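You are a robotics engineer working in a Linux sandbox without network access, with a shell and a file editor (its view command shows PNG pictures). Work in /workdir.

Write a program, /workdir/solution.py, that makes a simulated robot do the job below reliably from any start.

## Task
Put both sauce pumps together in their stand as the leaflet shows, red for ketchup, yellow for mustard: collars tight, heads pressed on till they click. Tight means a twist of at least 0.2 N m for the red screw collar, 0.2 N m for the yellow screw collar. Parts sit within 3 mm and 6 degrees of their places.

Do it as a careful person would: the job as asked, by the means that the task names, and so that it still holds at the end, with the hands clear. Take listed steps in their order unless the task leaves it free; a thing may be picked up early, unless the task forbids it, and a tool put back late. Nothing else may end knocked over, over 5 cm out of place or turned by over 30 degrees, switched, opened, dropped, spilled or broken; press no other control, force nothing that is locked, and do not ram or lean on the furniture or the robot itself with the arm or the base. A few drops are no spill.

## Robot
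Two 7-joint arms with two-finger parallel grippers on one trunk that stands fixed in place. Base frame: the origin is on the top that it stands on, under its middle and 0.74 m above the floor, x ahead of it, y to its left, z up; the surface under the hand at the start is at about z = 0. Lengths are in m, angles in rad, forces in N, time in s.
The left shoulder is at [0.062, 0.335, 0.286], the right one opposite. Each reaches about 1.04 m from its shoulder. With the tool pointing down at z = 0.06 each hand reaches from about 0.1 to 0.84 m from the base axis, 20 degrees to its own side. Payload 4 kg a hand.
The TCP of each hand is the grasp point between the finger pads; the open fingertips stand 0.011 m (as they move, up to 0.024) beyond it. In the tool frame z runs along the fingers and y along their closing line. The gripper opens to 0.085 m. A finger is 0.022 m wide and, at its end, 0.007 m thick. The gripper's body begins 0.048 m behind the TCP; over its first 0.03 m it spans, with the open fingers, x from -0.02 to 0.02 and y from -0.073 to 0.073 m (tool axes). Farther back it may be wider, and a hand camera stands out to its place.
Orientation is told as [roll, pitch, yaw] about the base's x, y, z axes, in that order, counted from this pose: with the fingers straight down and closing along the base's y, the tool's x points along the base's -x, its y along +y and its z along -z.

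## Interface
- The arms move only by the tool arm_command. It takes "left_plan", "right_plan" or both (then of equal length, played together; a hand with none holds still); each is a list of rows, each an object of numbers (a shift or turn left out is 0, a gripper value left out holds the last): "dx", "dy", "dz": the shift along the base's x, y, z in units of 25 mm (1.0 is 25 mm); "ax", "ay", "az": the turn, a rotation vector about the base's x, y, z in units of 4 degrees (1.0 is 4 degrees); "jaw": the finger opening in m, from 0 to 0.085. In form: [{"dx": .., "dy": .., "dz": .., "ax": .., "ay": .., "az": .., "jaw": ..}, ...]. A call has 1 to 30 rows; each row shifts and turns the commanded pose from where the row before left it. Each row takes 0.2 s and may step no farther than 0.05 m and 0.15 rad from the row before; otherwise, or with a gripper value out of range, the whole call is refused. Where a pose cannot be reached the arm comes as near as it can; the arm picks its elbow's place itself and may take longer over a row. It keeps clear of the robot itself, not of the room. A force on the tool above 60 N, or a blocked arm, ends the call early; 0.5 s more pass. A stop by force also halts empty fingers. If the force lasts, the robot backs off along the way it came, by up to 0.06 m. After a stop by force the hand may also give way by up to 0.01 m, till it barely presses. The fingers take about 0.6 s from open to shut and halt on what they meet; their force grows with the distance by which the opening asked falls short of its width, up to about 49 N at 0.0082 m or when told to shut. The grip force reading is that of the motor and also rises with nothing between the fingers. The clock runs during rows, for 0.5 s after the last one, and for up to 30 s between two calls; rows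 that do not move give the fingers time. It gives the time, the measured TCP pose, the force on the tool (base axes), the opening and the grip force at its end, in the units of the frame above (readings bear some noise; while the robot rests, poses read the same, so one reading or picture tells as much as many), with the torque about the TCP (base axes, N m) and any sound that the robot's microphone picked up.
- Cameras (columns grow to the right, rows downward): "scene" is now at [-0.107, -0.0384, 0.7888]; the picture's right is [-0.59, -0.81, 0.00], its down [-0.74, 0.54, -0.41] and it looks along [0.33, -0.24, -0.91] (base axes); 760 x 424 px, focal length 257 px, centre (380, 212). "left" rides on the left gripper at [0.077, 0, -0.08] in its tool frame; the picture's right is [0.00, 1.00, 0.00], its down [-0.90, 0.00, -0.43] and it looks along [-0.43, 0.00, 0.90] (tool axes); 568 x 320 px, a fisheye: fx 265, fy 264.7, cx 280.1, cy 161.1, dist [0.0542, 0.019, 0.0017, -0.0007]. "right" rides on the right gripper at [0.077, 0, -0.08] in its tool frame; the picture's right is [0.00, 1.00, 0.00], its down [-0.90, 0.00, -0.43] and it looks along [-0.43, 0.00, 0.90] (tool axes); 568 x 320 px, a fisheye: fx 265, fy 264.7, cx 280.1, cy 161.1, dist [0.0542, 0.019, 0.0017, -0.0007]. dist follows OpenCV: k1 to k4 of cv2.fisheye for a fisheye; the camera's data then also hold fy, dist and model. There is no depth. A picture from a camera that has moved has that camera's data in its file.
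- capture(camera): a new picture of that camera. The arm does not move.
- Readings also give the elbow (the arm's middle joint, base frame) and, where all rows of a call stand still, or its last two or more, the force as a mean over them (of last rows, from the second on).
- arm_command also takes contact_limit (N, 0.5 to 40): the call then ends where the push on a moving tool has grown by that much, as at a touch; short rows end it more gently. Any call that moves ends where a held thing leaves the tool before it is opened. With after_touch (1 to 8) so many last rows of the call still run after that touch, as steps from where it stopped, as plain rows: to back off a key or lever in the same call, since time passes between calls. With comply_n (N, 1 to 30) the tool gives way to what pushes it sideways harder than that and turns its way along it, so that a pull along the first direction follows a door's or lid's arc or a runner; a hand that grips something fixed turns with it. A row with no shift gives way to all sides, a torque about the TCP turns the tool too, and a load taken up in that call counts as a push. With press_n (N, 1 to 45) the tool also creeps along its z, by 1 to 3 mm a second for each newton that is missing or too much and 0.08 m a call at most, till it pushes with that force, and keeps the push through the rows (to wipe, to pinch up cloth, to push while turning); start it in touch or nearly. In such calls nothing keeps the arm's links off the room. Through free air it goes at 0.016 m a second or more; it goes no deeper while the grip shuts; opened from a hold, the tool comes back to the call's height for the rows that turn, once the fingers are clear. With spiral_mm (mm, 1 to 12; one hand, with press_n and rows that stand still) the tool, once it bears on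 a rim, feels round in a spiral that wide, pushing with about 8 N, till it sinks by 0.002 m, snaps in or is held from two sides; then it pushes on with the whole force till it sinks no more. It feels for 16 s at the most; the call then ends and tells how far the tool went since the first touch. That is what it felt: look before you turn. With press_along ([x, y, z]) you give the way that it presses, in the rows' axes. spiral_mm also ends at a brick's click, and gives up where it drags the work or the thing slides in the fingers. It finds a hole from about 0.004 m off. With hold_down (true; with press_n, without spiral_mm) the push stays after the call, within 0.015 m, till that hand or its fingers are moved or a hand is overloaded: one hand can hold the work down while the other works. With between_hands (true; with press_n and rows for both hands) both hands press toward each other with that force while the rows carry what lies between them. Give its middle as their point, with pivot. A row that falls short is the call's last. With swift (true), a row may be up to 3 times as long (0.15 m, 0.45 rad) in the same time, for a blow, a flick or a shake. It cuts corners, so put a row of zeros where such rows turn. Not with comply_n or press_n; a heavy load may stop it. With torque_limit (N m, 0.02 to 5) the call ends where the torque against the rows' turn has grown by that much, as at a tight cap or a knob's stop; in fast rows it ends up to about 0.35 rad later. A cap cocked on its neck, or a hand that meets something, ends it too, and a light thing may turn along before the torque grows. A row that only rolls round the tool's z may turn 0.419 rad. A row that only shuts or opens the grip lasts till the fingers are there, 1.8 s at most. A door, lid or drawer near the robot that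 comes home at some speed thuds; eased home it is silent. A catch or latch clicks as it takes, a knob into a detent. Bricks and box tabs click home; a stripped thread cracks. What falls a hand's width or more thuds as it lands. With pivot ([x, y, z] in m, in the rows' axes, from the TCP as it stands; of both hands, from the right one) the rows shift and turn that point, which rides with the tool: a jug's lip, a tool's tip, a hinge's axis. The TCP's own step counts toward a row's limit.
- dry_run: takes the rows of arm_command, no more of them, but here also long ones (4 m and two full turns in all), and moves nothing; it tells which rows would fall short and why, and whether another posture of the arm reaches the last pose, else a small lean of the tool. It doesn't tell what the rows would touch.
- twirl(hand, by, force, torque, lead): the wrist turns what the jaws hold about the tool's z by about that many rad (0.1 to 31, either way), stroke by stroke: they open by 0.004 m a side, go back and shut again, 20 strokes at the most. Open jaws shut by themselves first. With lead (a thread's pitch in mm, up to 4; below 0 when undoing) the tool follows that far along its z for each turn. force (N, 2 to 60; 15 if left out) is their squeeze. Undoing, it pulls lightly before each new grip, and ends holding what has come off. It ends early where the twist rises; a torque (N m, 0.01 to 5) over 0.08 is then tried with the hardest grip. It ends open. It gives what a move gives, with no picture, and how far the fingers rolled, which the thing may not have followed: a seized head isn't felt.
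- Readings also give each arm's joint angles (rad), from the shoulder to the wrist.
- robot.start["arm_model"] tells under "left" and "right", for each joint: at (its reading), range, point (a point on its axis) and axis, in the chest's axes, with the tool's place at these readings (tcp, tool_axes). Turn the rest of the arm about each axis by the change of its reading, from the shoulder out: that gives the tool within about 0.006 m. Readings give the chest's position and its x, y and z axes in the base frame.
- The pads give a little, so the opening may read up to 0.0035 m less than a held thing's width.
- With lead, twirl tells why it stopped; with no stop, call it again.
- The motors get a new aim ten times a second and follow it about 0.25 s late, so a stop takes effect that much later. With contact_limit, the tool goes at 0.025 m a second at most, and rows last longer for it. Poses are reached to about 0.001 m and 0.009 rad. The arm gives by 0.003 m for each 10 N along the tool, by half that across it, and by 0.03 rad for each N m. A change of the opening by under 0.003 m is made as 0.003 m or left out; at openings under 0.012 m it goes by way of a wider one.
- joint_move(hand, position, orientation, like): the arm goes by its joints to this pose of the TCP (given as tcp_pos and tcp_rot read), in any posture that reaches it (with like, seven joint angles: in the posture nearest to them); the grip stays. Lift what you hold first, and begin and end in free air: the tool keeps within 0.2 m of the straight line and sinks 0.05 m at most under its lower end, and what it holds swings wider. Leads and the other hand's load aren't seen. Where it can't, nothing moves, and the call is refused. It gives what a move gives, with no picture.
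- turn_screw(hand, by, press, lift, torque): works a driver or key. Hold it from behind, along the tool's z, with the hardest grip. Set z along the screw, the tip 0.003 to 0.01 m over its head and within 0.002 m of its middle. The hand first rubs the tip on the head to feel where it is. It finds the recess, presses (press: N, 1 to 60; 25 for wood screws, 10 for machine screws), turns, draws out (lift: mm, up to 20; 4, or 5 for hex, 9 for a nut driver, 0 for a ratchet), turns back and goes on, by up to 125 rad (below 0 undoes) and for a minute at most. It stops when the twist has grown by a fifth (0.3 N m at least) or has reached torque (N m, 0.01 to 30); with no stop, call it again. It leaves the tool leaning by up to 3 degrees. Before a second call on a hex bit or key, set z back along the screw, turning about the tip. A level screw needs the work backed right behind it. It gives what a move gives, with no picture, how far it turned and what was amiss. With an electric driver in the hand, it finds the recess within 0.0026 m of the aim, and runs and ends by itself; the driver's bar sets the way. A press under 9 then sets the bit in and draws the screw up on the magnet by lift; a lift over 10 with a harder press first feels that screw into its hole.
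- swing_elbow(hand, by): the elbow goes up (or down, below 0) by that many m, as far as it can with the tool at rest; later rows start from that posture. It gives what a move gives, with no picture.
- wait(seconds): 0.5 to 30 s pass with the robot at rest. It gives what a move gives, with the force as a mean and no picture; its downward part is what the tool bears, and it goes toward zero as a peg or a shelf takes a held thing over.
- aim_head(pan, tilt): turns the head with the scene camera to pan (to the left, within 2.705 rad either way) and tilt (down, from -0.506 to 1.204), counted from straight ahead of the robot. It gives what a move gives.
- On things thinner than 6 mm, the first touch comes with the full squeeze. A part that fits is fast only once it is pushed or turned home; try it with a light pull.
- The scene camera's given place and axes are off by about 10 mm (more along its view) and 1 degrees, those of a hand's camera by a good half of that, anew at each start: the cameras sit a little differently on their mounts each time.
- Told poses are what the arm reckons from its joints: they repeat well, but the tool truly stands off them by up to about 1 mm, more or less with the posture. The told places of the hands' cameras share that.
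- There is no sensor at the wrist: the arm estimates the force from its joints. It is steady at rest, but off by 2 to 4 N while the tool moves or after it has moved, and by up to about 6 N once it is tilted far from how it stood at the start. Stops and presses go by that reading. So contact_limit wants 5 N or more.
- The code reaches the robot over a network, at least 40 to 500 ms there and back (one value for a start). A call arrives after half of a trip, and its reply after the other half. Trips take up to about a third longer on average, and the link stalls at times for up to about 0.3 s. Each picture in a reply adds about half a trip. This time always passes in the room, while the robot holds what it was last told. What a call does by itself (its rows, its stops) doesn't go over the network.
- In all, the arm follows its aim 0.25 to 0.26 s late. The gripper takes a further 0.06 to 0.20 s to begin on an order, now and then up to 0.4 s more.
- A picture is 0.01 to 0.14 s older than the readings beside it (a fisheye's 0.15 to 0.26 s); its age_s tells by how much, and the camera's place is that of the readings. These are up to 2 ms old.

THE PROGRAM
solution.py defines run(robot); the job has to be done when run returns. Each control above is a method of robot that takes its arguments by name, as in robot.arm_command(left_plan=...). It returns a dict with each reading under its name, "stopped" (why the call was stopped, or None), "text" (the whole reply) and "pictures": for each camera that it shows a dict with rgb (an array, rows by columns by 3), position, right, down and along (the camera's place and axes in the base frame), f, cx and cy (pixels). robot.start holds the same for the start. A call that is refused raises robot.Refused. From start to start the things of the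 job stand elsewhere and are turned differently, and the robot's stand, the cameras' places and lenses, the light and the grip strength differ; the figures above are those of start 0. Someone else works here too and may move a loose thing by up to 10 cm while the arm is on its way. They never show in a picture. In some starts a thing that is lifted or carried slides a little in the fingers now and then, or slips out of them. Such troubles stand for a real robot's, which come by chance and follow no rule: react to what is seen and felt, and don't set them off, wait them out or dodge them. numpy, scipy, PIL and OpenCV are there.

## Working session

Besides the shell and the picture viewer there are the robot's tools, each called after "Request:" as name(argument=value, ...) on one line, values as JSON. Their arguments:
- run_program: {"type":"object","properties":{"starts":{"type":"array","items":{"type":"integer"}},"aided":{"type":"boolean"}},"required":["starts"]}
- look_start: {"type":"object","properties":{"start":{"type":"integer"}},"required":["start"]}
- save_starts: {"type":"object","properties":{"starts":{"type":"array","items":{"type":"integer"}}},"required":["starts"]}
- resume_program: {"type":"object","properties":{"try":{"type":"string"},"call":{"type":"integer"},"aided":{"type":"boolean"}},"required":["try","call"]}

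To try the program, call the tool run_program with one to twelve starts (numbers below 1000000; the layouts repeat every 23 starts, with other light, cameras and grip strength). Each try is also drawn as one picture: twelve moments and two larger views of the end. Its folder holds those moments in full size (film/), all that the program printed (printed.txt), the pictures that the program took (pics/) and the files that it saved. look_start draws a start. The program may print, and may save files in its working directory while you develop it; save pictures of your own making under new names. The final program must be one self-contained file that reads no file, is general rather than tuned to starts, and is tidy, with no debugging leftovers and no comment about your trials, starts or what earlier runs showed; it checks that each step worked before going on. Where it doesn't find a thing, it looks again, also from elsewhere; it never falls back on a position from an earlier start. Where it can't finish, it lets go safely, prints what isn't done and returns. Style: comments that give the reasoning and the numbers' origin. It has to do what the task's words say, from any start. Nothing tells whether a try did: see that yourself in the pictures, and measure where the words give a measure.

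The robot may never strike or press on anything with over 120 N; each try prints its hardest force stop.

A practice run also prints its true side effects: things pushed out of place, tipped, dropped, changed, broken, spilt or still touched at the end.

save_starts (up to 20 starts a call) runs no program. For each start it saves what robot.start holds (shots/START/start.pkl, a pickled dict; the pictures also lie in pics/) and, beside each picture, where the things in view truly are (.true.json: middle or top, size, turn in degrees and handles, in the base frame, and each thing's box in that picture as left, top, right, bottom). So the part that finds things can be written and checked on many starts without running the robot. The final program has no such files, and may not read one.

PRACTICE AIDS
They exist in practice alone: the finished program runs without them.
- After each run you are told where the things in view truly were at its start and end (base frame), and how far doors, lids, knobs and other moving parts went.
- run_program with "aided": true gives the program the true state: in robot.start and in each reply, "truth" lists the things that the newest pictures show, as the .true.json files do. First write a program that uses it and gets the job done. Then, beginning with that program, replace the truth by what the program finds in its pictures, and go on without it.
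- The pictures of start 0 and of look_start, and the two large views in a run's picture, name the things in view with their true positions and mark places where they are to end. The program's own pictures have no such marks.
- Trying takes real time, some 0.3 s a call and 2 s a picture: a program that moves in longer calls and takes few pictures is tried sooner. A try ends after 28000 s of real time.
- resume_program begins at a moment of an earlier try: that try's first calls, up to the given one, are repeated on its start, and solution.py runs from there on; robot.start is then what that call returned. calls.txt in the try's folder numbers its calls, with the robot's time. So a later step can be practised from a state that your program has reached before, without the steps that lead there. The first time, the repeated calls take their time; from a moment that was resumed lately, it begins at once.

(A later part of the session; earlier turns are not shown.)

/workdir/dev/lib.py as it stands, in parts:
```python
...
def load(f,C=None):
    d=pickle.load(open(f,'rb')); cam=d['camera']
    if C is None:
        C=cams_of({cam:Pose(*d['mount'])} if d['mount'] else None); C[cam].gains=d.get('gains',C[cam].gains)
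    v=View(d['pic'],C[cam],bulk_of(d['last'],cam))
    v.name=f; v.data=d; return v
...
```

```bash
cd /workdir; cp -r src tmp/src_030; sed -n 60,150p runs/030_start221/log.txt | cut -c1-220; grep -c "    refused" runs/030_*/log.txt
```

```text
501s #256 v57   tip_in True to [0.2 0.4 -0.1] [0.3 -0.1 -0.0] F [-5.0 -3.4 19.9] M [-0.10 0.13 -0.06]
515s #265 v59   inspect yellow lid [-1.2 -0.3 0.2][0.7 0.3 -179.5] 
517s #266 v59 ===== red barrel cpu 121
517s #266 v59  take barrel right [429 11 62] lean 0 cost 0 grip 0 open 54
523s #269 v60   review spring False 0.00/32 moved [0.0 0.0 0.0] 
523s #269 v60   review barrel False 0.07/66 moved [0.0 0.0 0.0] 
523s #269 v60 TROUBLE the spring and the barrel is not where it was
523s #269 v60 ===== red barrel cpu 122
546s #281 v64 gather 2 wanted; lost | spring [448 86 9] 90 | barrel [495 38 19] 86
546s #281 v64  take barrel left [495 38 19] lean 45 cost 6 grip 9 open 54
570s #287 v65   review barrel True 0.70/114 moved [4.8 1.5 -3.1] 
570s #287 v65 TROUBLE the barrel lies otherwise than it seemed from afar
572s #288 v65 ===== red barrel cpu 132
572s #288 v65  take barrel left [500 39 16] lean 26 cost 3 grip 14 open 54
578s #291 v66   review barrel True 0.64/108 moved [-0.8 -0.4 -1.4] 
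582s #294 v67   review barrel True 0.69/88 moved [0.9 1.3 0.4] 
588s #298 v68   review barrel True 0.51/65 moved [0.2 -0.0 -0.3] 
597s #304 v69   load 0.53/55 moved [0.5 0.3 -0.0] [0.0 -0.1 0.0] 
597s #304 v69  taken, gap [33.2]
597s #304 v69  leave barrel at red lid [461 -37 14] lean 60 drop 6
607s #309 v70   load 0.80/57 moved [-0.0 0.3 -0.3] [-0.0 -0.4 -0.3] 
607s #309 v70   host red lid 0.93/83 moved [0.4 -0.5 -0.1] -0.1 
611s #312 v71   load 0.88/58 moved [-0.2 -0.2 -0.0] [0.0 -0.1 0.0] 
611s #312 v71   host red lid 0.93/79 moved [0.3 -0.6 -0.1] -0.1 
625s #317 v71   lower True from [0.3 -0.6 109.6][-0.1 -0.0 -0.1] M[-0.35 0.19 0.26] to [-0.1 0.8 0.1] F [0.3 -0.7 3.9]
640s #326 v73   inspect barrel [-0.7 -0.0 -0.5][0.7 0.2 100.0] 
642s #327 v73 ===== yellow barrel cpu 136
642s #327 v73  take barrel left [336 -148 57] lean 0 cost 0 grip 0 open 54
648s #330 v74   review barrel True 0.94/66 moved [0.6 0.1 -0.0] 
652s #333 v75   review barrel True 0.89/98 moved [0.1 0.2 -0.0] 
658s #337 v76   review barrel True 0.80/102 moved [-0.3 -0.3 -0.0] 
666s #343 v77   load 0.74/88 moved [-0.5 0.3 0.0] [0.1 -0.6 -0.0] 
666s #343 v77  taken, gap [33.2]
666s #343 v77  leave barrel at yellow lid [389 36 14] lean 0 drop 7
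672s #347 v78   load 0.84/88 moved [0.1 -0.1 0.0] [0.0 -0.1 -0.0] 
672s #347 v78   host yellow lid 0.92/164 moved [1.0 0.1 -0.1] -0.0 
676s #350 v79   load 0.81/88 moved [-0.1 0.0 -0.0] [0.0 0.1 0.0] 
676s #350 v79   host yellow lid 0.91/176 moved [1.0 -0.0 0.0] -0.0 
688s #353 v79   lower True from [-0.2 0.0 108.3][-0.1 -0.0 -0.1] M[-0.02 -0.15 0.17] to [-0.1 -0.2 -0.4] F [0.7 -1.1 0.9]
703s #362 v81   inspect barrel [-0.0 -0.2 0.6][-0.5 0.1 -40.2] 
705s #363 v81 ===== red ball cpu 138
705s #363 v81  take ball left [540 -96 27] lean 0 cost 0 grip 0 open 32
710s #366 v82   review ball True 0.64/12 moved [0.8 0.2 -0.0] 
714s #369 v83   review ball True 0.70/20 moved [-0.5 -0.4 0.0] 
722s #373 v84   review ball True 0.75/20 moved [-0.8 0.3 -0.0] 
732s #381 v85   load 0.83/12 moved [0.0 0.0 0.0] [0.0 0.0 0.0] 
732s #381 v85  taken, gap [12.0]
732s #381 v85  leave ball at barrel [462 -37 67] lean 0 drop 61
738s #385 v86   load 0.49/12 moved [0.0 0.0 0.0] [0.0 0.0 0.0] 
738s #385 v86   host barrel 0.88/48 moved [0.6 0.9 -0.0] 0.1 
741s #388 v87   load 0.50/12 moved [0.0 0.0 0.0] [0.0 0.0 0.0] 
741s #388 v87   host barrel 0.72/33 moved [0.4 0.7 -0.0] 0.0 
746s #390 v87   lower True from [-0.2 -0.3 6.0][0.3 -0.3 -0.2] M[0.09 -0.03 0.11] to [-0.1 1.1 -0.1] F [0.3 -0.3 1.1]
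756s #397 v88   host barrel 0.96/56 moved [-1.0 -0.2 0.2] -0.2 
756s #397 v88   in bore ball
758s #398 v88 ===== yellow ball cpu 140
758s #398 v88  take ball right [258 140 27] lean 0 cost 0 grip 0 open 32
772s #404 v89   review ball True 0.82/12 moved [-0.5 -0.8 -0.0] 
777s #407 v90   review ball True 0.73/20 moved [-0.3 0.5 -0.0] 
783s #411 v91   review ball True 0.67/20 moved [0.0 -0.2 -0.0] 
793s #418 v92   load 0.77/10 moved [0.0 0.0 0.0] [0.0 0.0 0.0] 
793s #418 v92  taken, gap [12.0]
793s #418 v92  leave ball at barrel [388 36 67] lean 0 drop 61
798s #422 v93   load 0.58/10 moved [0.0 0.0 0.0] [0.0 0.0 0.0] 
798s #422 v93   host barrel 0.93/47 moved [0.3 -0.4 -0.1] -0.2 
801s #425 v94   load 0.46/12 moved [0.0 0.0 0.0] [0.0 0.0 0.0] 
801s #425 v94   host barrel 0.66/35 moved [0.2 -0.3 -0.0] -0.2 
806s #427 v94   lower True from [-0.1 -0.2 4.8][0.0 0.1 0.1] M[0.05 -0.23 -0.18] to [-0.4 0.0 0.3] F [-1.2 -1.7 0.5]
816s #434 v95   host barrel 0.94/56 moved [-0.0 -0.1 -0.0] -0.1 
816s #434 v95   in bore ball
819s #435 v95 ===== red spring cpu 142
819s #435 v95 TROUBLE no hand can move the spring
822s #436 v95 ===== red spring cpu 144
844s #448 v99 gather 1 wanted; lost | spring [447 87 9] 90
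844s #448 v99 TROUBLE no hand can move the spring
844s #448 v99 ===== red spring cpu 149
870s #460 v103 gather 1 wanted; lost | spring [447 88 9] 90
870s #460 v103 TROUBLE no hand can move the spring
876s #461 v103 ===== red spring cpu 153
896s #473 v107 gather 1 wanted; lost | spring [447 88 9] 90
896s #473 v107 TROUBLE no hand can move the spring
896s #473 v107 ===== red spring cpu 158
927s #486 v111 gather 1 wanted; lost | spring [447 88 9] 90
927s #486 v111 TROUBLE no hand can move the spring
932s #487 v111 ===== red spring cpu 162
957s #499 v115 gather 1 wanted; lost | spring [447 88 9] 90
957s #499 v115 TROUBLE no hand can move the spring
963s #500 v115 ===== red spring cpu 166
987s #512 v119 gather 1 wanted; lost | spring [447 88 9] 90
987s #512 v119 TROUBLE no hand can move the spring
987s #512 v119 ===== red spring cpu 171
runs/030_start220/log.txt:5
runs/030_start221/log.txt:0
runs/030_start222/log.txt:0
runs/030_start223/log.txt:0
runs/030_start224/log.txt:0
runs/030_start225/log.txt:0
runs/030_start226/log.txt:0
runs/030_start227/log.txt:0
runs/030_start228/log.txt:0
runs/030_start229/log.txt:3
runs/030_start230/log.txt:0
runs/030_start231/log.txt:0
```

View /workdir/runs/030_start221/film.png

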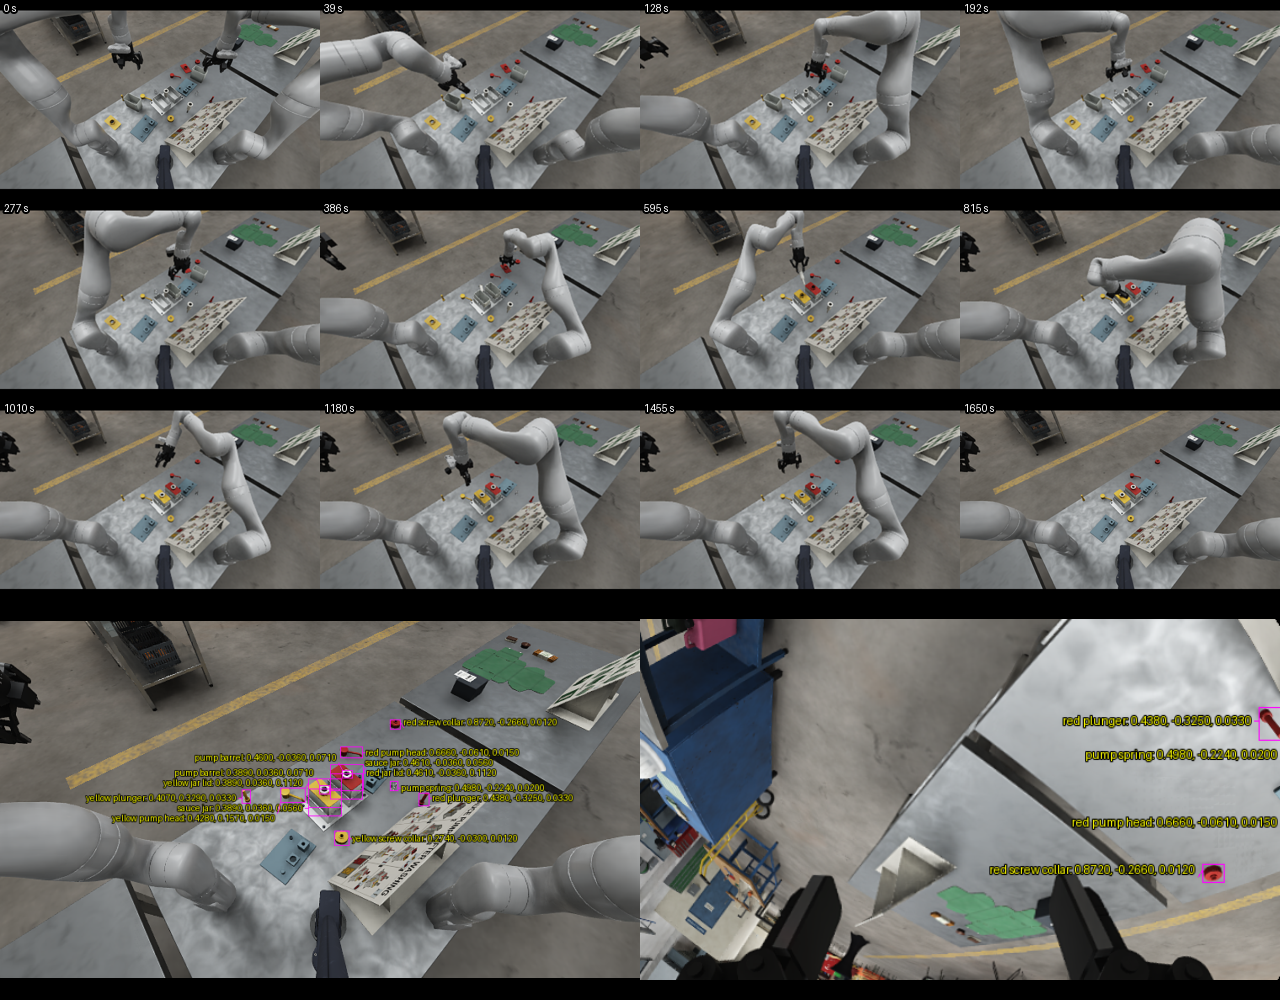

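```bash
cd /workdir && sed -n 1,60p runs/030_start221/log.txt | cut -c1-200
```

```text
93s #54 v15 gather 20 wanted; lost spring
210s #94 v27 gather 1 wanted; lost | spring [491 93 20] 0
210s #94 v27 survey stand [424.2 -0.5 -0.1][-0.0 -0.0 135.0] mounts [-0.0 -1.8 0.5][-0.6 -0.4 -0.0] [6.2 -4.9 3.7][0.1 0.2 0.6] lost
210s #94 v27 ===== red jar cpu 94
210s #94 v27  take jar left [359 237 50] lean 0 cost 0 grip 4 open 78
224s #97 v28   review jar True 0.91/213 moved [0.9 -0.4 0.0] 
228s #100 v29   review jar True 0.89/215 moved [-0.5 -0.2 -0.0] 
234s #104 v30   review jar True 0.84/215 moved [-0.0 -0.0 0.0] 
242s #110 v31   load 0.84/185 moved [-0.3 0.6 0.4] [-0.3 -0.4 -0.0] 
242s #110 v31  taken, gap [58.0]
242s #110 v31  leave jar at stand [461 -37 6] lean 0 drop 0
250s #114 v32   load 0.79/184 moved [-0.0 -0.4 0.0] [0.5 0.0 0.0] 
250s #114 v32   host stand 0.72/198 moved [1.1 -0.2 -0.0] -0.0 
253s #117 v33   load 0.79/183 moved [-0.2 -0.1 0.1] [0.2 0.1 0.0] 
253s #117 v33   host stand 0.72/223 moved [0.9 -0.3 0.0] -0.0 
271s #126 v33   tip_in True to [0.4 -0.1 0.4] [0.1 0.1 -0.0] F [-0.1 -0.5 0.4] M [-0.17 0.18 0.14]
283s #135 v35   inspect jar [-1.0 -0.7 -0.9][-0.1 -0.3 -0.0] 
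286s #136 v35 ===== yellow jar cpu 100
286s #136 v35  take jar right [667 -247 50] lean 15 cost 1 grip 5 open 78
303s #141 v36   review jar True 0.83/224 moved [-0.4 1.0 -0.1] 
307s #144 v37   review jar True 0.87/226 moved [-0.1 0.2 -0.0] 
314s #148 v38   review jar True 0.77/203 moved [0.1 -0.3 -0.0] 
324s #155 v39   load 0.79/180 moved [0.4 0.3 0.2] [0.4 -0.1 0.1] 
324s #155 v39  taken, gap [58.0]
324s #155 v39  leave jar at stand [388 36 6] lean 15 drop 0
331s #159 v40   load 0.74/180 moved [-0.2 0.2 -0.0] [0.1 0.3 -0.2] 
331s #159 v40   host stand 0.73/44 moved [0.2 -0.0 0.1] 0.1 
335s #162 v41   load 0.77/181 moved [0.2 -0.2 0.2] [0.1 -0.1 -0.0] 
335s #162 v41   host stand 0.72/53 moved [0.3 0.6 0.1] 0.1 
351s #170 v41   tip_in True to [0.3 -0.3 0.2] [-0.1 -0.1 -0.0] F [-1.5 -0.9 0.9] M [0.16 -0.37 -0.12]
365s #179 v43   inspect jar [0.2 -0.3 -0.8][-0.2 -0.2 -0.3] 
368s #180 v43 ===== red lid cpu 104
368s #180 v43  take red lid right [778 -155 13] lean 15 cost 1 grip 4 open 56
379s #183 v44   review red lid True 0.94/196 moved [-1.4 1.3 -0.1] 
383s #186 v45   review red lid True 0.90/216 moved [-0.5 0.0 0.0] 
389s #190 v46   review red lid True 0.84/184 moved [0.0 0.2 -0.0] 
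398s #196 v47   load 0.89/184 moved [0.0 0.6 -0.2] [-0.0 -0.6 -0.2] 
398s #196 v47  taken, gap [34.4]
398s #196 v47  leave red lid at jar [462 -38 100] lean 15 drop 0
405s #200 v48   load 0.88/183 moved [0.1 -0.1 -0.1] [0.2 -0.4 -0.0] 
405s #200 v48   host jar 0.77/75 moved [-0.1 0.0 -0.3] -0.2 
409s #203 v49   load 0.88/186 moved [0.2 0.2 -0.0] [0.1 -0.2 0.0] 
409s #203 v49   host jar 0.53/52 moved [0.0 -0.1 -0.3] -0.1 
426s #214 v49    push 20 F[-2.6 -1.3 4.3] M[0.10 -0.28 0.15] moved [0.9 0.3 -1.8] F [-4.9 -4.5 19.9]
426s #214 v49   tip_in True to [-0.7 1.0 -0.4] [0.2 0.0 0.3] F [-4.9 -4.5 19.9] M [-0.13 0.02 0.27]
439s #223 v51   inspect red lid [1.7 0.2 0.6][0.3 0.2 0.1] 
442s #224 v51 ===== yellow lid cpu 112
442s #224 v51  take yellow lid right [219 360 13] lean 15 cost 1 grip 4 open 56
457s #227 v52   review yellow lid True 0.92/186 moved [-0.5 -2.0 -0.1] 
462s #230 v53   review yellow lid True 0.81/244 moved [-0.5 0.4 0.0] 
467s #234 v54   review yellow lid True 0.72/190 moved [-0.2 0.1 -0.0] 
476s #240 v55   load 0.84/153 moved [-0.7 0.3 0.1] [0.2 -0.5 0.2] 
476s #240 v55  taken, gap [34.4]
476s #240 v55  leave yellow lid at jar [388 37 100] lean 15 drop 0
483s #244 v56   load 0.83/179 moved [0.0 0.4 -0.0] [0.1 -0.3 0.3] 
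483s #244 v56   host jar 0.91/80 moved [-0.2 -0.1 -0.5] 0.1 
486s #247 v57   load 0.82/179 moved [0.1 0.5 -0.0] [0.0 -0.1 -0.0] 
486s #247 v57   host jar 0.81/71 moved [-0.5 -0.4 -0.6] 0.1 
501s #256 v57    push 20 F[-2.1 0.4 3.6] M[-0.19 -0.33 -0.16] moved [0.4 0.8 -2.0] F [-5.0 -3.4 19.9]
501s #256 v57   tip_in True to [0.2 0.4 -0.1] [0.3 -0.1 -0.0] F [-5.0 -3.4 19.9] M [-0.10 0.13 -0.06]
```

```bash
cd /workdir && cat src/70_counter.py; cat src/35_parts.py
```

```text
# ---------------------------------------------------------------- keeping track of what is on the counter

REACH = np.array([(-0.1, -0.8), (1.2, 0.8)])  # the corners of what the two arms can reach
TRAVEL_HEIGHT = 0.125  # over the tallest loose part: a barrel that stands on a board
MOUNT_SPREAD = np.r_[5 * MM, 5 * MM, 10 * MM, [0.6 * DEG] * 3]  # how far a hand camera sits off its told pose
FOUND, FAINT = 0.3, 0.15  # the share of its edges that bears a thing out, and the share that is worth a closer look
# More is asked where other things pass for it: a straight edge for a long white part, a collar for a head, and from
# afar any glitter for a spring.
SURE = 0.43
# The survey's pictures, from 0.43 m up: (heading from the shoulder toward the other arm, distance, slant).
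SWEEP = ((-24, 0.72, 15), (3, 0.8, 20), (27, 0.82, 20), (50, 0.68, 15), (70, 0.42, 12),
         (40, 0.36, 3), (5, 0.36, 3), (-35, 0.36, 3))
# Large things are looked for first, so that their edges aren't taken for small ones.
SEARCH_ORDER = (("leaflet",), ("stand", "board", "jar", "lid"), ("head", "barrel"), ("collar", "plunger"),
                ("spring", "ball"))


class Counter:
    """Finds the things. Each is either in cell.things, in a hand, or in `lost` with its last pose as a hint."""

    def __init__(self, cell):
        self.cell, self.sweeps = cell, 0
        self.lost = [Thing(LEAFLET), Thing(STAND)]
        for sauce in SAUCES:
            self.lost += [Thing(BOARDS[0], None, "blue"), Thing(JAR), Thing(BARREL), Thing(BALL),
                          Thing(SPRING, None, "wire")]
            self.lost += [Thing(kind, None, sauce) for kind in (LID, PLUNGER, COLLAR, HEAD)]
        self.hinted = []  # the lost things that have not yet been looked for round their hints
        self.mirages = []  # (kind, point) where a closer look showed nothing
        self.hull = None  # the area between the points on which things stood at first
        self.touched = set()  # what the fingers have closed on, or tried to
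        self.pumps = {sauce: {} for sauce in SAUCES}  # the parts that are in place, by kind

    def others(self, *things):
        return [thing for thing in self.cell.things if thing not in things]

    def movable(self):
        """The boards, and the parts that are not yet in place."""
        built = [part for pump in self.pumps.values() for part in pump.values()]
        return [thing for thing in self.others(*built) if thing.kind not in (STAND, LEAFLET)]

    def lose(self, thing):
        self.cell.things = self.others(thing)
        self.lost.append(thing)
        self.hinted.append(thing)

    # ---- taking pictures

    def sweep(self):
        """Pictures of the whole counter from both hands; each sweep from a little elsewhere."""
        views, shift = [], (0, 11, -9, 5)[self.sweeps % 4]
        self.sweeps += 1
        for hand in self.cell.hands:
            hand.other.park()
            for heading, distance, lean in SWEEP:
                heading = -np.sign(hand.arm.shoulder[1]) * (heading + shift) * DEG
                target = hand.arm.shoulder * [1, 1, 0] + turn(heading * EZ) @ EX * distance
                changes = np.array(list(itertools.product((0, 10, -10), (0, -20, 20))))
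                poses = [camera_pose(target, slant(heading, angle), 0.43 / np.cos(angle), roll)
                         for angle, roll in (changes + (lean, 0)) * DEG]
                with contextlib.suppress(Trouble):  # the pictures overlap, so one may be left out
                    hand.travel(*hand.best_of(poses, np.abs(changes) @ (0.6, 0.25)))
                    views.append(hand.look())
        return views

    def look_round(self, hand, point, count, distance=0.26, slants=(35, 20), seen=(), subject=()):
        """Pictures of a point from directions well apart, till there are `count` with those already seen."""
        hand.other.park()
        if not hand.load:
            hand.jaw(OPEN)
        views, hiding = list(seen), [thing for thing in self.others(*subject) if thing.distance(point) > 0.005]
        directions = [(slant(heading * DEG, lean * DEG), 2 * k)
                      for k, lean in enumerate(slants) for heading in range(0, 360, 30)]
        directions = [(direction, cost + 50 * any(thing.crossed(point, point - distance * direction) > 0
                                                  for thing in [MAST, *hiding])) for direction, cost in directions]
        for _ in range(count + 3):
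            if len(views) >= count:
                break
            options = []
            for direction, cost in directions:
                nearest = min((np.arccos(direction @ unit(point - view.pose.p) - 1e-9) for view in views), default=1)
                if nearest > 0.5 * slants[0] * DEG:
                    poses = [camera_pose(point, direction, distance, roll * DEG) for roll in range(0, 360, 60)]
                    options += [(pose, cost + 4 * pose.axis[2] - 12 * min(nearest, 0.75)) for pose in poses]
            with contextlib.suppress(Trouble):
                hand.travel(*hand.best_of([pose for pose, _ in options], [cost for _, cost in options]))
                views.append(hand.look())
        return views

    # ---- finding

    def calibrate(self, views):
        """A first correction of both hand cameras, from the things that their colours give away."""
        cameras = [hand.camera for hand in self.cell.hands]
        for camera in cameras:
            balance(camera, views)
        for view in views:
            view.develop()
        leaflet = Chart(views, *REACH, [MAST], 0.006).guesses(Thing(LEAFLET), Pose(), 1)
        chart = Chart(views, *REACH, [MAST, *leaflet], 0.006)
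        marks = chart.guesses(Thing(Kind("plate", BOARDS[0].solids[:1], 2), None, "blue"), Pose(), 2)
        marks += [guess for sauce in SAUCES for guess in chart.guesses(Thing(LID, None, sauce), Pose(), 1)]
        self.refine(marks, spread(10, 0.1, 0.1, 8), views, leaflet, (12, 8, 6, 4, 3, 2), MOUNT_SPREAD)

    def refine(self, things, slack, views, others, reaches, mount_slack):
        fit([([thing], slack) for thing in things], views, others, reaches,
            {hand.camera: mount_slack for hand in self.cell.hands})
        for view in views:
            view.develop()

    def gather(self, views, low, high, follow_up=True):
        """Look for the lost things in these views of a patch of the counter. Faint signs of them become hints."""
        for names in SEARCH_ORDER:
            wanted = [thing for thing in self.lost if thing.kind.name in names]
            chart = wanted and Chart(views, low, high, [MAST, *self.cell.things])
            for _, name in sorted({(names.index(thing.kind.name), str(thing)) for thing in wanted}):
                alike, known = [thing for thing in wanted if str(thing) == name], [MAST, *self.cell.things]
                # A steel ball mirrors the board, so it hardly shows; but it is kept on the board's tee.
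                likely = tees(known) if name == "ball" and not set(alike) <= self.touched else ()
                found = [(share, seen) for share, seen in identify(chart, alike[0], known, len(alike) + 1, likely)
                         if not any(kind is seen.kind and np.linalg.norm(seen.middle - point) < 0.015 and share < 0.5
                                    for kind, point in self.mirages)]
                for share, seen in found[:len(alike)]:
                    thing = min(alike, key=lambda thing: np.linalg.norm(thing.middle - seen.middle))
                    alike.remove(thing)
                    doubtful = seen.kind in (JAR, BARREL, HEAD) or seen.kind is SPRING and follow_up
                    if share >= (SURE if doubtful else FOUND):
                        thing.kind, thing.pose = seen.kind, seen.pose
                        self.lost.remove(thing)
                        self.cell.things.append(thing)
                    elif share >= FAINT and follow_up:
                        thing.pose = seen.pose
                        self.hinted.append(thing)

    def survey(self):
        """Find all things, and with them how the cameras truly sit. Returns the stand."""
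        for hand in self.cell.hands:
            hand.glide(hand.aim.shifted(max(BLIND_HEIGHT + 0.05 - hand.pose.p[2], 0) * EZ))
        views = self.sweep()
        self.calibrate(views)
        self.gather(views, *REACH)
        if any(thing.kind.radius > 0.05 for thing in self.lost):  # only with these known can the hands go lower
            self.gather(self.sweep(), *REACH)
        stand = next((thing for thing in self.cell.things if thing.kind is STAND), None)
        if stand is None:
            raise Trouble("the stand was not found")
        self.cell.floor = TRAVEL_HEIGHT
        # Near pictures with the tool turned all ways tell a camera's shift from its tilt.
        for hand in self.cell.hands[::-1]:
            views += self.look_round(hand, stand.middle, 4, 0.27, subject=[stand])
        flat = [thing for thing in self.cell.things
                if thing.kind in (STAND, *BOARDS, JAR, LID) and thing.pose.tilt < DEG]
        self.refine(flat, spread(3, 0.1, 0.1, 2), views, self.others(*flat), (4, 3, 2, 1.5, 1.5), MOUNT_SPREAD / 2)
        for thing in self.others(*flat):
            if thing.kind is not LEAFLET:
                thing.pose = measure(thing, views, self.others(thing), (3, 2, 1.5))[0].pose
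        self.search_nearby()
        self.hull = Delaunay(np.vstack([thing.skin[thing.skin[:, 2] < 0.02, :2] for thing in self.cell.things]))
        return stand

    def search_nearby(self):
        """Look round the places where things were lost; someone moves a thing by 0.1 m at most."""
        unchecked = self.movable()
        while self.hinted:
            thing, views = self.hinted[-1], []
            point = thing.middle * [1, 1, 0] + 0.02 * EZ
            for hand in sorted(self.cell.hands, key=lambda hand: hand.remoteness(point)):
                if thing in self.lost:
                    views += self.look_round(hand, point, 4, 0.33, (25, 38, 10))
                    near = [other for other in unchecked if np.linalg.norm(other.middle - point) < 0.25]
                    for stray in self.strays(near * (thing.kind is JAR), views):  # a falling jar pushes others aside
                        unchecked.remove(stray)
                        self.lose(stray)
                    self.gather(views, point - 0.3, point + 0.3, follow_up=False)
                    if thing not in self.lost and thing.kind is JAR and thing.pose.lies:  # its mouth shows only aslant
                        views += self.look_round(hand, thing.middle, 3, 0.28, (45, 30))
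                        fits = [measure(way, views, self.others(thing)) for way in (thing, *fallen(thing))]
                        thing.pose = max(fits, key=lambda fitted: fitted[1])[0].pose
            if thing in self.lost:
                self.mirages.append((thing.kind, thing.middle))
            self.hinted.remove(thing)

    def search_everywhere(self):
        self.gather(self.sweep(), *REACH)
        self.search_nearby()

    # ---- checking

    def review(self, thing, views):
        """Refit a loose thing to new pictures. Returns False if they speak against its being there."""
        fitted, share, n = measure(thing, views, self.others(thing))
        before, n_before = support(thing, views, self.others(thing))
        if share >= max(FOUND, before - 0.1) and n >= 12:
            if thing.kind is SPRING:  # the ends of a coil are slanted, so one picture misplaces it by up to 3 mm
                return np.linalg.norm(fitted.middle - thing.middle) < 0.0045
            thing.pose = fitted.pose
        return max(share, before) >= FOUND or n_before < 12

    def strays(self, things, views):
        """Those of the things that these pictures should show clearly, and don't."""
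        scores = [(thing, *support(thing, views, self.others(thing))) for thing in things]
        return [thing for thing, share, n in scores
                if n >= 15 * (1 + len(views)) and share < 0.2 and not self.review(thing, views)]

    def is_safe(self, point, shift):
        """Whether a shift keeps a point away from the counter's edges: between things, or else toward them."""
        goal = (point + shift)[:2]
        before, after = cdist([point[:2], goal], self.hull.points).mean(1)
        return self.hull.find_simplex(goal) >= 0 or after <= before

    def free_spots(self, part, near, hand):
        """Clear places on the counter that suit a hand, the best first. Between things there is sure to be counter."""
        points = np.mgrid[0.1:0.9:0.02, -0.6:0.6:0.02, 0:1].reshape(3, -1).T
        for way in (EX, EY, -EX, -EY):
            points = points[self.hull.find_simplex((points + 0.03 * way)[:, :2]) >= 0]
        footprint = np.linalg.norm((part.kind.skin - part.kind.middle)[:, :2], axis=1).max()
        room = np.min([thing.distance(points + z * EZ)
                       for thing in [MAST, *self.others(part)] for z in (0.005, 0.05, 0.1)], 0)
        room -= part.kind.radius if part.kind is BARREL else footprint  # a barrel is laid down
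        stretch = np.abs(np.linalg.norm((points - hand.arm.shoulder)[:, :2], axis=1) - 0.48)  # off the middle of reach
        cost = np.linalg.norm(points - near, axis=1) + 4 * (stretch - 0.15).clip(0) - 6 * room.clip(None, 0.055)
        spots = [part.middle * [1, 1, 0]]  # the new ones keep away from where it was, and from each other
        for point in points[np.argsort(cost)][room[np.argsort(cost)] > 0.005]:
            if len(spots) < 4 and all(np.linalg.norm(point - other) > 0.07 for other in spots):
                spots.append(point)
        return spots[1:]


def patch(colour, x, width, low, high, frame):
    """A coloured rectangle on the -y face of this frame; in mm."""
    return Thing(Kind("patch", [box(width, high - low, 0, 0.1, x=x, y=(low + high) / 2, rims="t")]),
                 frame @ Pose(R=turn(90 * DEG * EX)), colour)


# The shapes, in mm, as measured in close pictures. A part's frame has its foot at the origin and z up.
# The stand's x runs along the row of bays; its labels face -y, the red one on the bay at -x.
BAY_X = {"red": -52, "yellow": 52}
STAND = Kind("stand", [box(228, 138, 0, 6, rims="t"),
                       *(box(66, 118, 6, 60.3, x=x, hole=box(60.4, 112.4, 6, 60.3, rims="t")) for x in BAY_X.values()),
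                       *(cylinder(10, 8.4, 8.6, x=x, y=y, rims="b") for x in (-103, 103) for y in (-58, 58))],
             marks=[patch(colour, x, 60, 13, 51, Pose((0, -0.0595, 0))) for colour, x in BAY_X.items()])
JAR = Kind("jar", [box(58, 110, 0, 100, 6, hole=box(53, 105, 2, 100, 4, rims="tb"))], 2, [EX, EY])
LID = Kind("lid", [box(52, 104, 0, 6, 4, hole=box(47, 99, 0, 6, rims=""), rims="b"),
                   box(58, 110, 6, 10, 5, hole=cylinder(28, 6, 10, rims="b"), rims="tb"),
                   cylinder(34, 10, 25, hole=cylinder(28, 10, 25, rims="t"), rims="ts")], 2, [-EZ])
BARREL = Kind("barrel", [cylinder(10, 0, 46, rims="bs"), cylinder(18, 44, 51, rims=""),
                         cylinder(26, 51, 110, hole=cylinder(20, 66, 110, rims=""), rims="s"),
                         cylinder(34, 110, 113, hole=cylinder(20, 110, 113, rims="t"), rims="t")], 0, [(0, 1, 0.07)])
BALL = Kind("ball", [cylinder(12, 0, 12, rims="o")], 0)
SPRING = Kind("spring", [cylinder(18, 0, 40)], 0, [EY])
PLUNGER = Kind("plunger", [cylinder(19, 1, 11), cylinder(10, 0, 66, rims="ts")], 0, [(0, 1, -0.07)])
COLLAR = Kind("collar", [cylinder(45, 0, 18, hole=cylinder(37, 0, 16, rims="b")),
                         cylinder(19, 18, 24, hole=cylinder(11.4, 18, 24, rims="t"), rims="t")], 0, [EY, -EZ])
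HEAD = Kind("head", [cylinder(26, 0, 25, hole=cylinder(11, 0, 12, rims="b"), rims="bs"), cylinder(35, 25, 30, rims="t"),
                     rod(7, (0, -13, 19), (0, -69, 19)), rod(7, (0, -69, 19), (0, -76, 6))],
            1, [(1, 0.14, 0.17), (-1, 0.14, 0.17), -EZ])  # on its side it rests on foot, cap and spout
PUMP = Kind("pump", [box(58, 110, 0, 104), cylinder(45, 104, 170)])  # the room that one takes before its head is on
# The two drying boards are mirror images: a socket for the barrel, one for the plunger, a peg, and the ball's tee.
BOARDS = [Kind("board", [box(160, 110, 0, 10, rims="t"),
                         box(28, 28, 10, 40, x=50 * side, y=25, hole=cylinder(10.4, 10, 40, rims="t")),
                         box(32, 32, 10, 22, x=-5 * side, y=25, hole=cylinder(20, 10, 22, rims="t")),
                         cylinder(11, 10, 25, x=-55 * side, y=25),
                         cylinder(10, 10, 22, x=50 * side, y=-30, rims="")]) for side in (1, -1)]
TEE, SOCKET = (50, -30, 21), (50, 25, 40)  # where the ball's foot rests, and the mouth of the barrel's socket
SHEET = box(420, 4, 0, 303)
SHEET.at = Pose((0, -0.0945, 0.002), turn(-30 * DEG * EX))
LEAFLET = Kind("leaflet", [SHEET, box(420, 193, 0, 4, rims=""), box(340, 100, 4, 140, y=40, rims="")],
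               marks=[patch(colour, x, 29, 18, 71, SHEET.at @ Pose((0, -0.0025, 0)))
                      for colour, x in (("red", 101), ("yellow", 149.5))])  # the two lids in its view from above


def on_boards(spot, things):
    """The boards among the things, each with this spot of it."""
    return [(thing, np.multiply(spot, (1 if thing.kind is BOARDS[0] else -1, 1, 1)))
            for thing in things if thing.kind in BOARDS]
```

```bash
cd /workdir && python3 - <<'E'
import pickle, numpy as np, cv2
ims=[]
for n in (55,57,58,59,60,62,64,97,99):
    d=pickle.load(open(f'runs/030_start221/v{n:03d}.pkl','rb')); im=np.ascontiguousarray(d['pic']['rgb'][...,::-1])
    cv2.putText(im,f"v{n} t={d['last']['t']:.0f}",(5,20),0,0.6,(0,0,255),2); ims.append(im)
cv2.imwrite('tmp/a.png',np.vstack([np.hstack(ims[i:i+3]) for i in (0,3,6)]))
E
```

```text
(no output)
```

View /workdir/tmp/a.png

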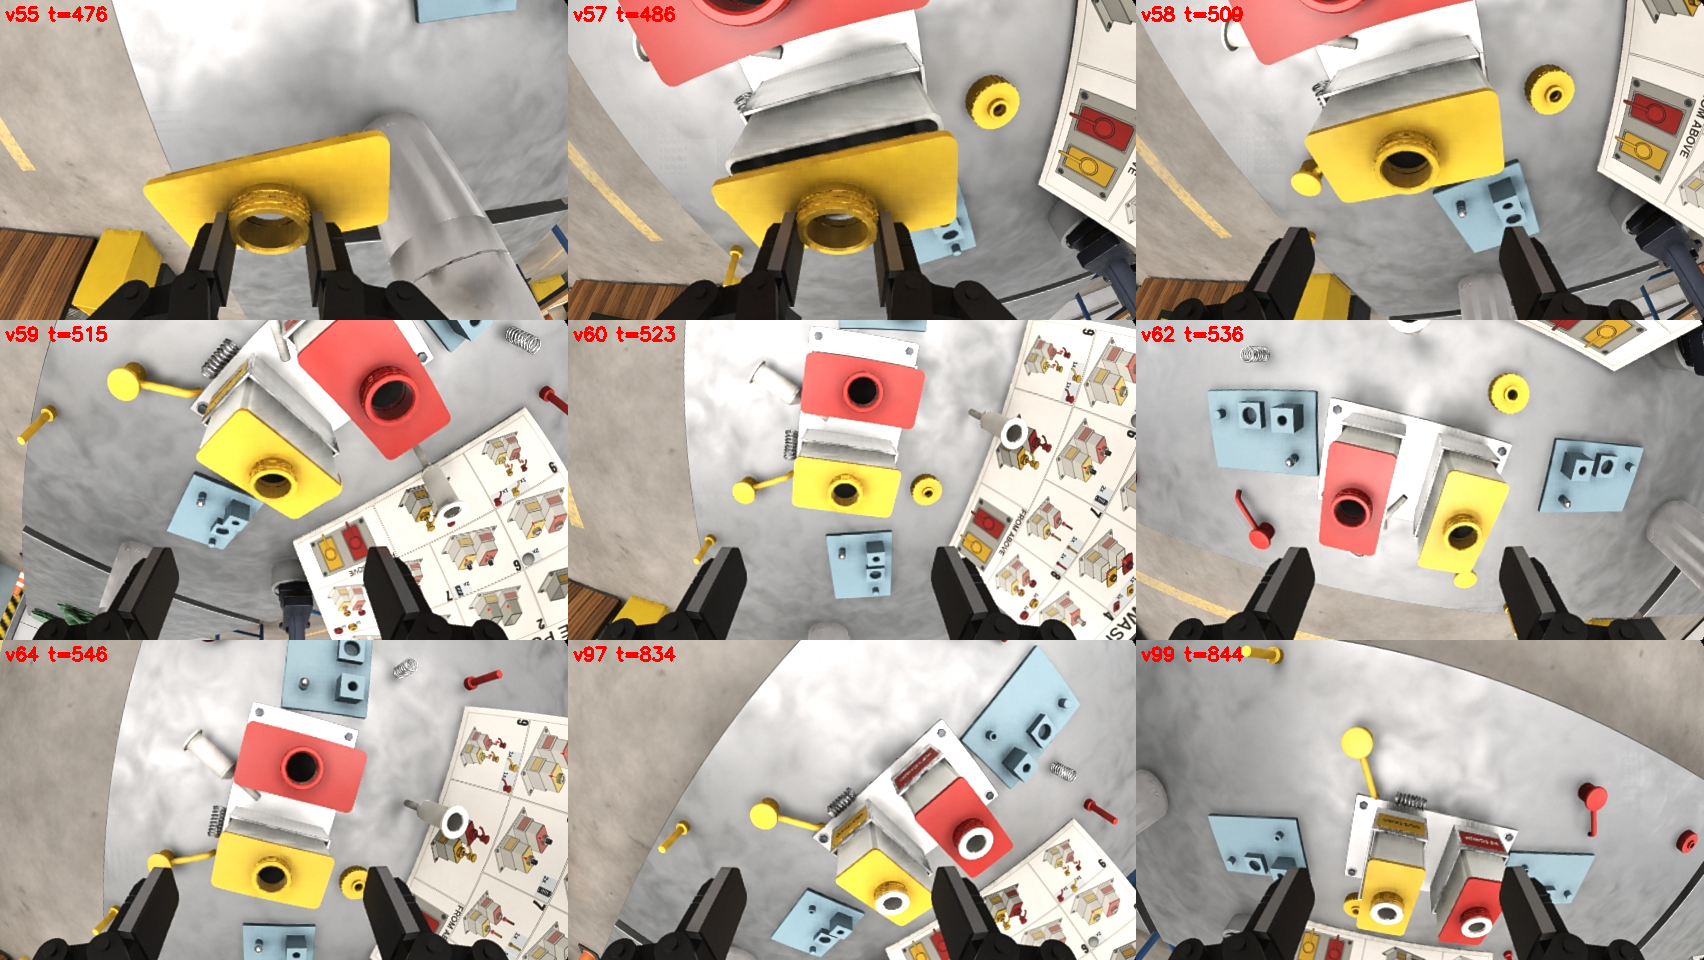

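```bash
cd /workdir && python3 - <<'E'
import pickle, numpy as np, cv2
ims=[]
for n in (32,33,34,35,40,41,42,43,50):
    d=pickle.load(open(f'runs/030_start221/v{n:03d}.pkl','rb')); im=np.ascontiguousarray(d['pic']['rgb'][...,::-1])
    cv2.putText(im,f"v{n} t={d['last']['t']:.0f}",(5,20),0,0.6,(0,0,255),2); ims.append(im)
cv2.imwrite('tmp/a.png',np.vstack([np.hstack(ims[i:i+3]) for i in (0,3,6)]))
E
```

```text
(no output)
```

View /workdir/tmp/a.png

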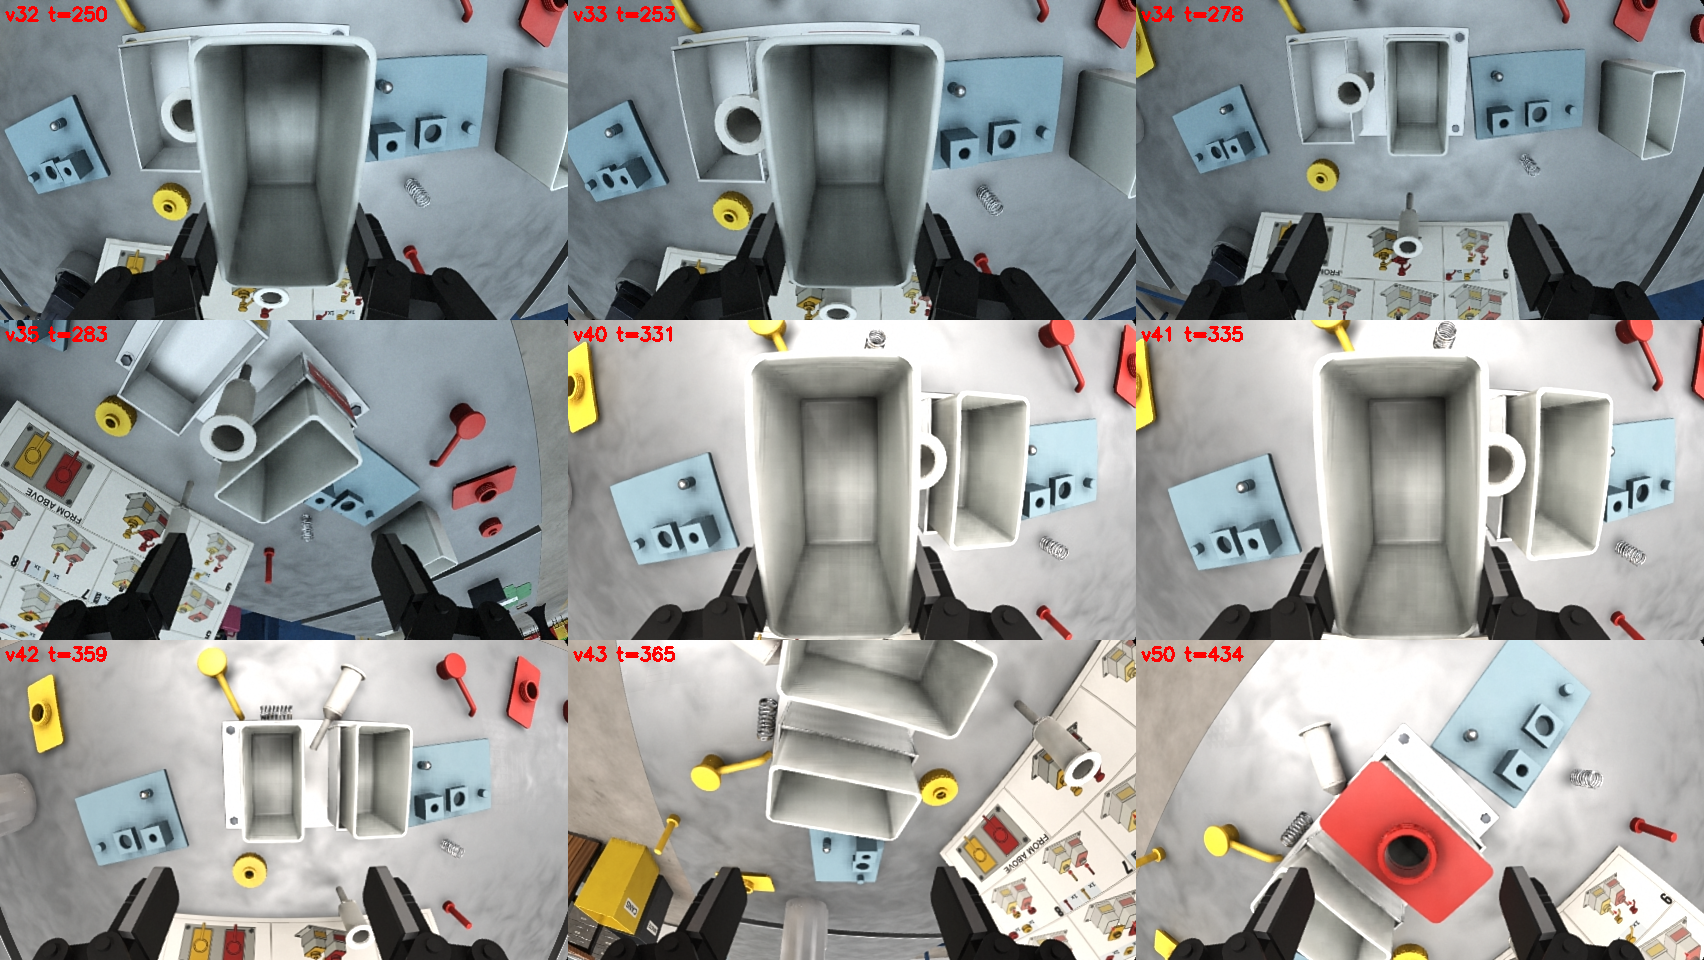

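```bash
cd /workdir && cat src/30_things.py; grep -n -B14 -A12 "does not go into" runs/030_start230/log.txt | cut -c1-210
```

```text
# ---------------------------------------------------------------- the things of the job

class Kind:
    """A shape. `symmetry` is how often it repeats in a turn about its z (0: it is round).

    `ups` are the directions in it that point up in its other stable poses; `marks` are coloured patches.
    """

    def __init__(self, name, solids, symmetry=1, ups=(), marks=()):
        self.name, self.solids, self.symmetry, self.marks = name, solids, symmetry, marks
        self.skin = np.vstack([solid.skin(max(0.006, (solid.a + solid.b) / 8)) for solid in solids])
        self.core = np.array([solid.at((solid.z0 + solid.z1) / 2 * EZ) for solid in solids])
        self.middle = (self.skin.min(0) + self.skin.max(0)) / 2
        self.radius = np.linalg.norm(self.skin - self.middle, axis=1).max() + 0.005
        self.height = self.skin[:, 2].max()
        self.rests = [Pose(-(R @ self.middle) * [1, 1, 0] - (self.skin @ R[2]).min() * EZ, R)
                      for up in (EZ, *ups) for R in [turn_onto(unit(up), EZ)]]


class Thing:
    def __init__(self, kind, pose=None, colour=None):
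        self.kind, self.pose, self.colour = kind, pose or Pose(), colour

    def __str__(self):
        return f"{self.colour} {self.kind.name}" if self.colour in SAUCES else self.kind.name

    def at(self, pose):
        return Thing(self.kind, pose, self.colour)

    @property
    def middle(self):
        return self.pose(self.kind.middle)

    @property
    def marks(self):
        return [mark.at(self.pose @ mark.pose) for mark in self.kind.marks]

    @property
    def skin(self):
        return self.pose(self.kind.skin)

    @property
    def balls(self):
        return np.insert(self.skin, 3, 0.0, axis=1)

    def distance(self, points):
        q = self.pose.local(points)
        return np.min([solid.distance(q) for solid in self.kind.solids], 0)

    def crossed(self, points, eye):
        q, eye = self.pose.local(points), self.pose.local(eye)
        return sum(solid.crossed(q, eye) for solid in self.kind.solids)


def clearance(balls, things, floor=0.0, enough=0.06):
    """For each set of spheres (..., sphere, 4) the room to the counter and to the things, up to `enough`."""
    centres, radii = balls[..., :3], balls[..., 3]
    room = np.minimum(centres[..., 2] - radii - floor, enough)
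    low, high = centres.reshape(-1, 3).min(0), centres.reshape(-1, 3).max(0)
    for thing in things:
        middle, reach = thing.middle, thing.kind.radius + enough
        if np.linalg.norm(middle - middle.clip(low, high)) < reach + radii.max():
            near = ((centres - middle) ** 2).sum(-1) < (reach + radii) ** 2
            room[near] = np.minimum(room[near], thing.distance(centres[near]) - radii[near])
    return room.min(-1)


def placed(balls, pose):
    """Spheres given in a frame that has this pose."""
    return np.column_stack([pose(balls[:, :3]), balls[:, 3]])


def carried(balls, p, R):
    """Spheres given in a moving frame, for each of its positions p and axes R."""
    centres = balls[:, :3] @ R.transpose(0, 2, 1) + p[:, None]
    return np.dstack([centres, np.tile(balls[:, 3], (len(p), 1))])


SAUCES = ("red", "yellow")

# The mast of the head camera stands at the origin and leans back.
MAST = Thing(Kind("mast", [cylinder(125, 0, 120), box(260, 80, 0, 900, x=-80)]))
234-1398s #733 v153   host yellow plunger 0.00/1 moved [0.4 0.1 -0.3] -0.0 
235-1402s #735 v153     arm_command {'contact_limit': 7} STOP  changed by as much as was asked HEARD None [0.2 -1.0 2.6]
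236-1420s #736 v153    push 10 spiral_mm F[0.2 -1.0 2.6] M[-0.04 0.04 -0.12] moved [-5.6 2.1 0.8] F [0.0 -4.1 8.8]
237-1422s #737 v153   lower False from [-0.1 -0.4 41.8][0.4 0.3 0.2] M[-0.15 -0.07 -0.12] to [-2.0 1.7 42.2] F [-1.4 -0.6 6.7]
238-1424s #740 v154   load 0.76/125 moved [-0.1 0.1 0.0] [-0.0 0.0 0.0] 
239-1424s #740 v154   host yellow plunger 0.00/0 moved [0.4 -0.2 -0.3] -0.2 
240-1430s #744 v154     arm_command {'contact_limit': 7} STOP  changed by as much as was asked HEARD None [-0.6 0.3 0.2]
241-1448s #745 v154    push 10 spiral_mm F[-0.6 0.3 0.2] M[-0.11 -0.08 -0.07] moved [-5.6 1.0 0.6] F [1.2 -2.6 8.5]
242-1449s #746 v154   lower False from [-0.3 0.5 41.9][0.1 -0.1 0.2] M[-0.22 -0.35 -0.16] to [-2.0 1.4 42.2] F [-1.2 0.1 9.3]
243-1452s #749 v155   load 0.69/125 moved [0.0 -0.0 0.1] [0.1 0.0 -0.0] 
244-1452s #749 v155   host yellow plunger 0.00/0 moved [0.3 -0.3 -0.2] -0.3 
245-1458s #753 v155     arm_command {'contact_limit': 7} STOP  changed by as much as was asked HEARD None [-0.5 0.7 2.9]
246-1476s #754 v155    push 10 spiral_mm F[-0.5 0.7 2.9] M[-0.24 -0.16 -0.02] moved [-5.5 1.8 0.7] F [2.7 -3.0 8.2]
247-1477s #755 v155   lower False from [-0.4 0.8 41.9][0.0 0.3 0.3] M[-0.22 -0.15 -0.04] to [-2.6 2.1 41.8] F [0.6 -0.7 6.4]
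248:1477s #755 v155 TROUBLE the yellow collar does not go into its place
249-1479s #756 v155  leave yellow collar at collar [640 -300 0] lean 1 drop 0
250-1486s #761 v156   load 0.74/125 moved [0.1 0.2 -0.0] [-0.0 -0.5 0.0] 
251-1486s #761 v156   host collar 0.06/69 moved [0.0 0.0 0.0] 0.0 
252-1489s #764 v157   load 0.77/125 moved [-0.1 0.0 -0.1] [-0.1 -0.4 0.0] 
253-1489s #764 v157   host collar 0.15/67 moved [0.0 0.0 0.0] 0.0 
254-1493s #766 v157   lower True from [0.4 0.1 4.3][0.2 0.1 -0.1] M[-0.26 0.09 -0.01] to [-0.2 0.0 0.1] F [1.6 0.9 3.4]
255-1498s #769 v157 ===== yellow collar cpu 182
256-1498s #769 v157  take yellow collar right [640 -300 12] lean 0 cost 1 grip 1 open 64
257-1502s #773 v158   review yellow collar True 0.86/89 moved [-0.4 0.5 -0.0] 
258-1507s #776 v159   review yellow collar True 0.83/145 moved [0.0 -0.5 -0.0] 
259-1512s #780 v160   review yellow collar True 0.84/153 moved [-0.1 0.1 -0.0] 
260-1523s #788 v161   load 0.73/120 moved [0.1 0.1 0.2] [-0.2 -0.1 0.0] 
```

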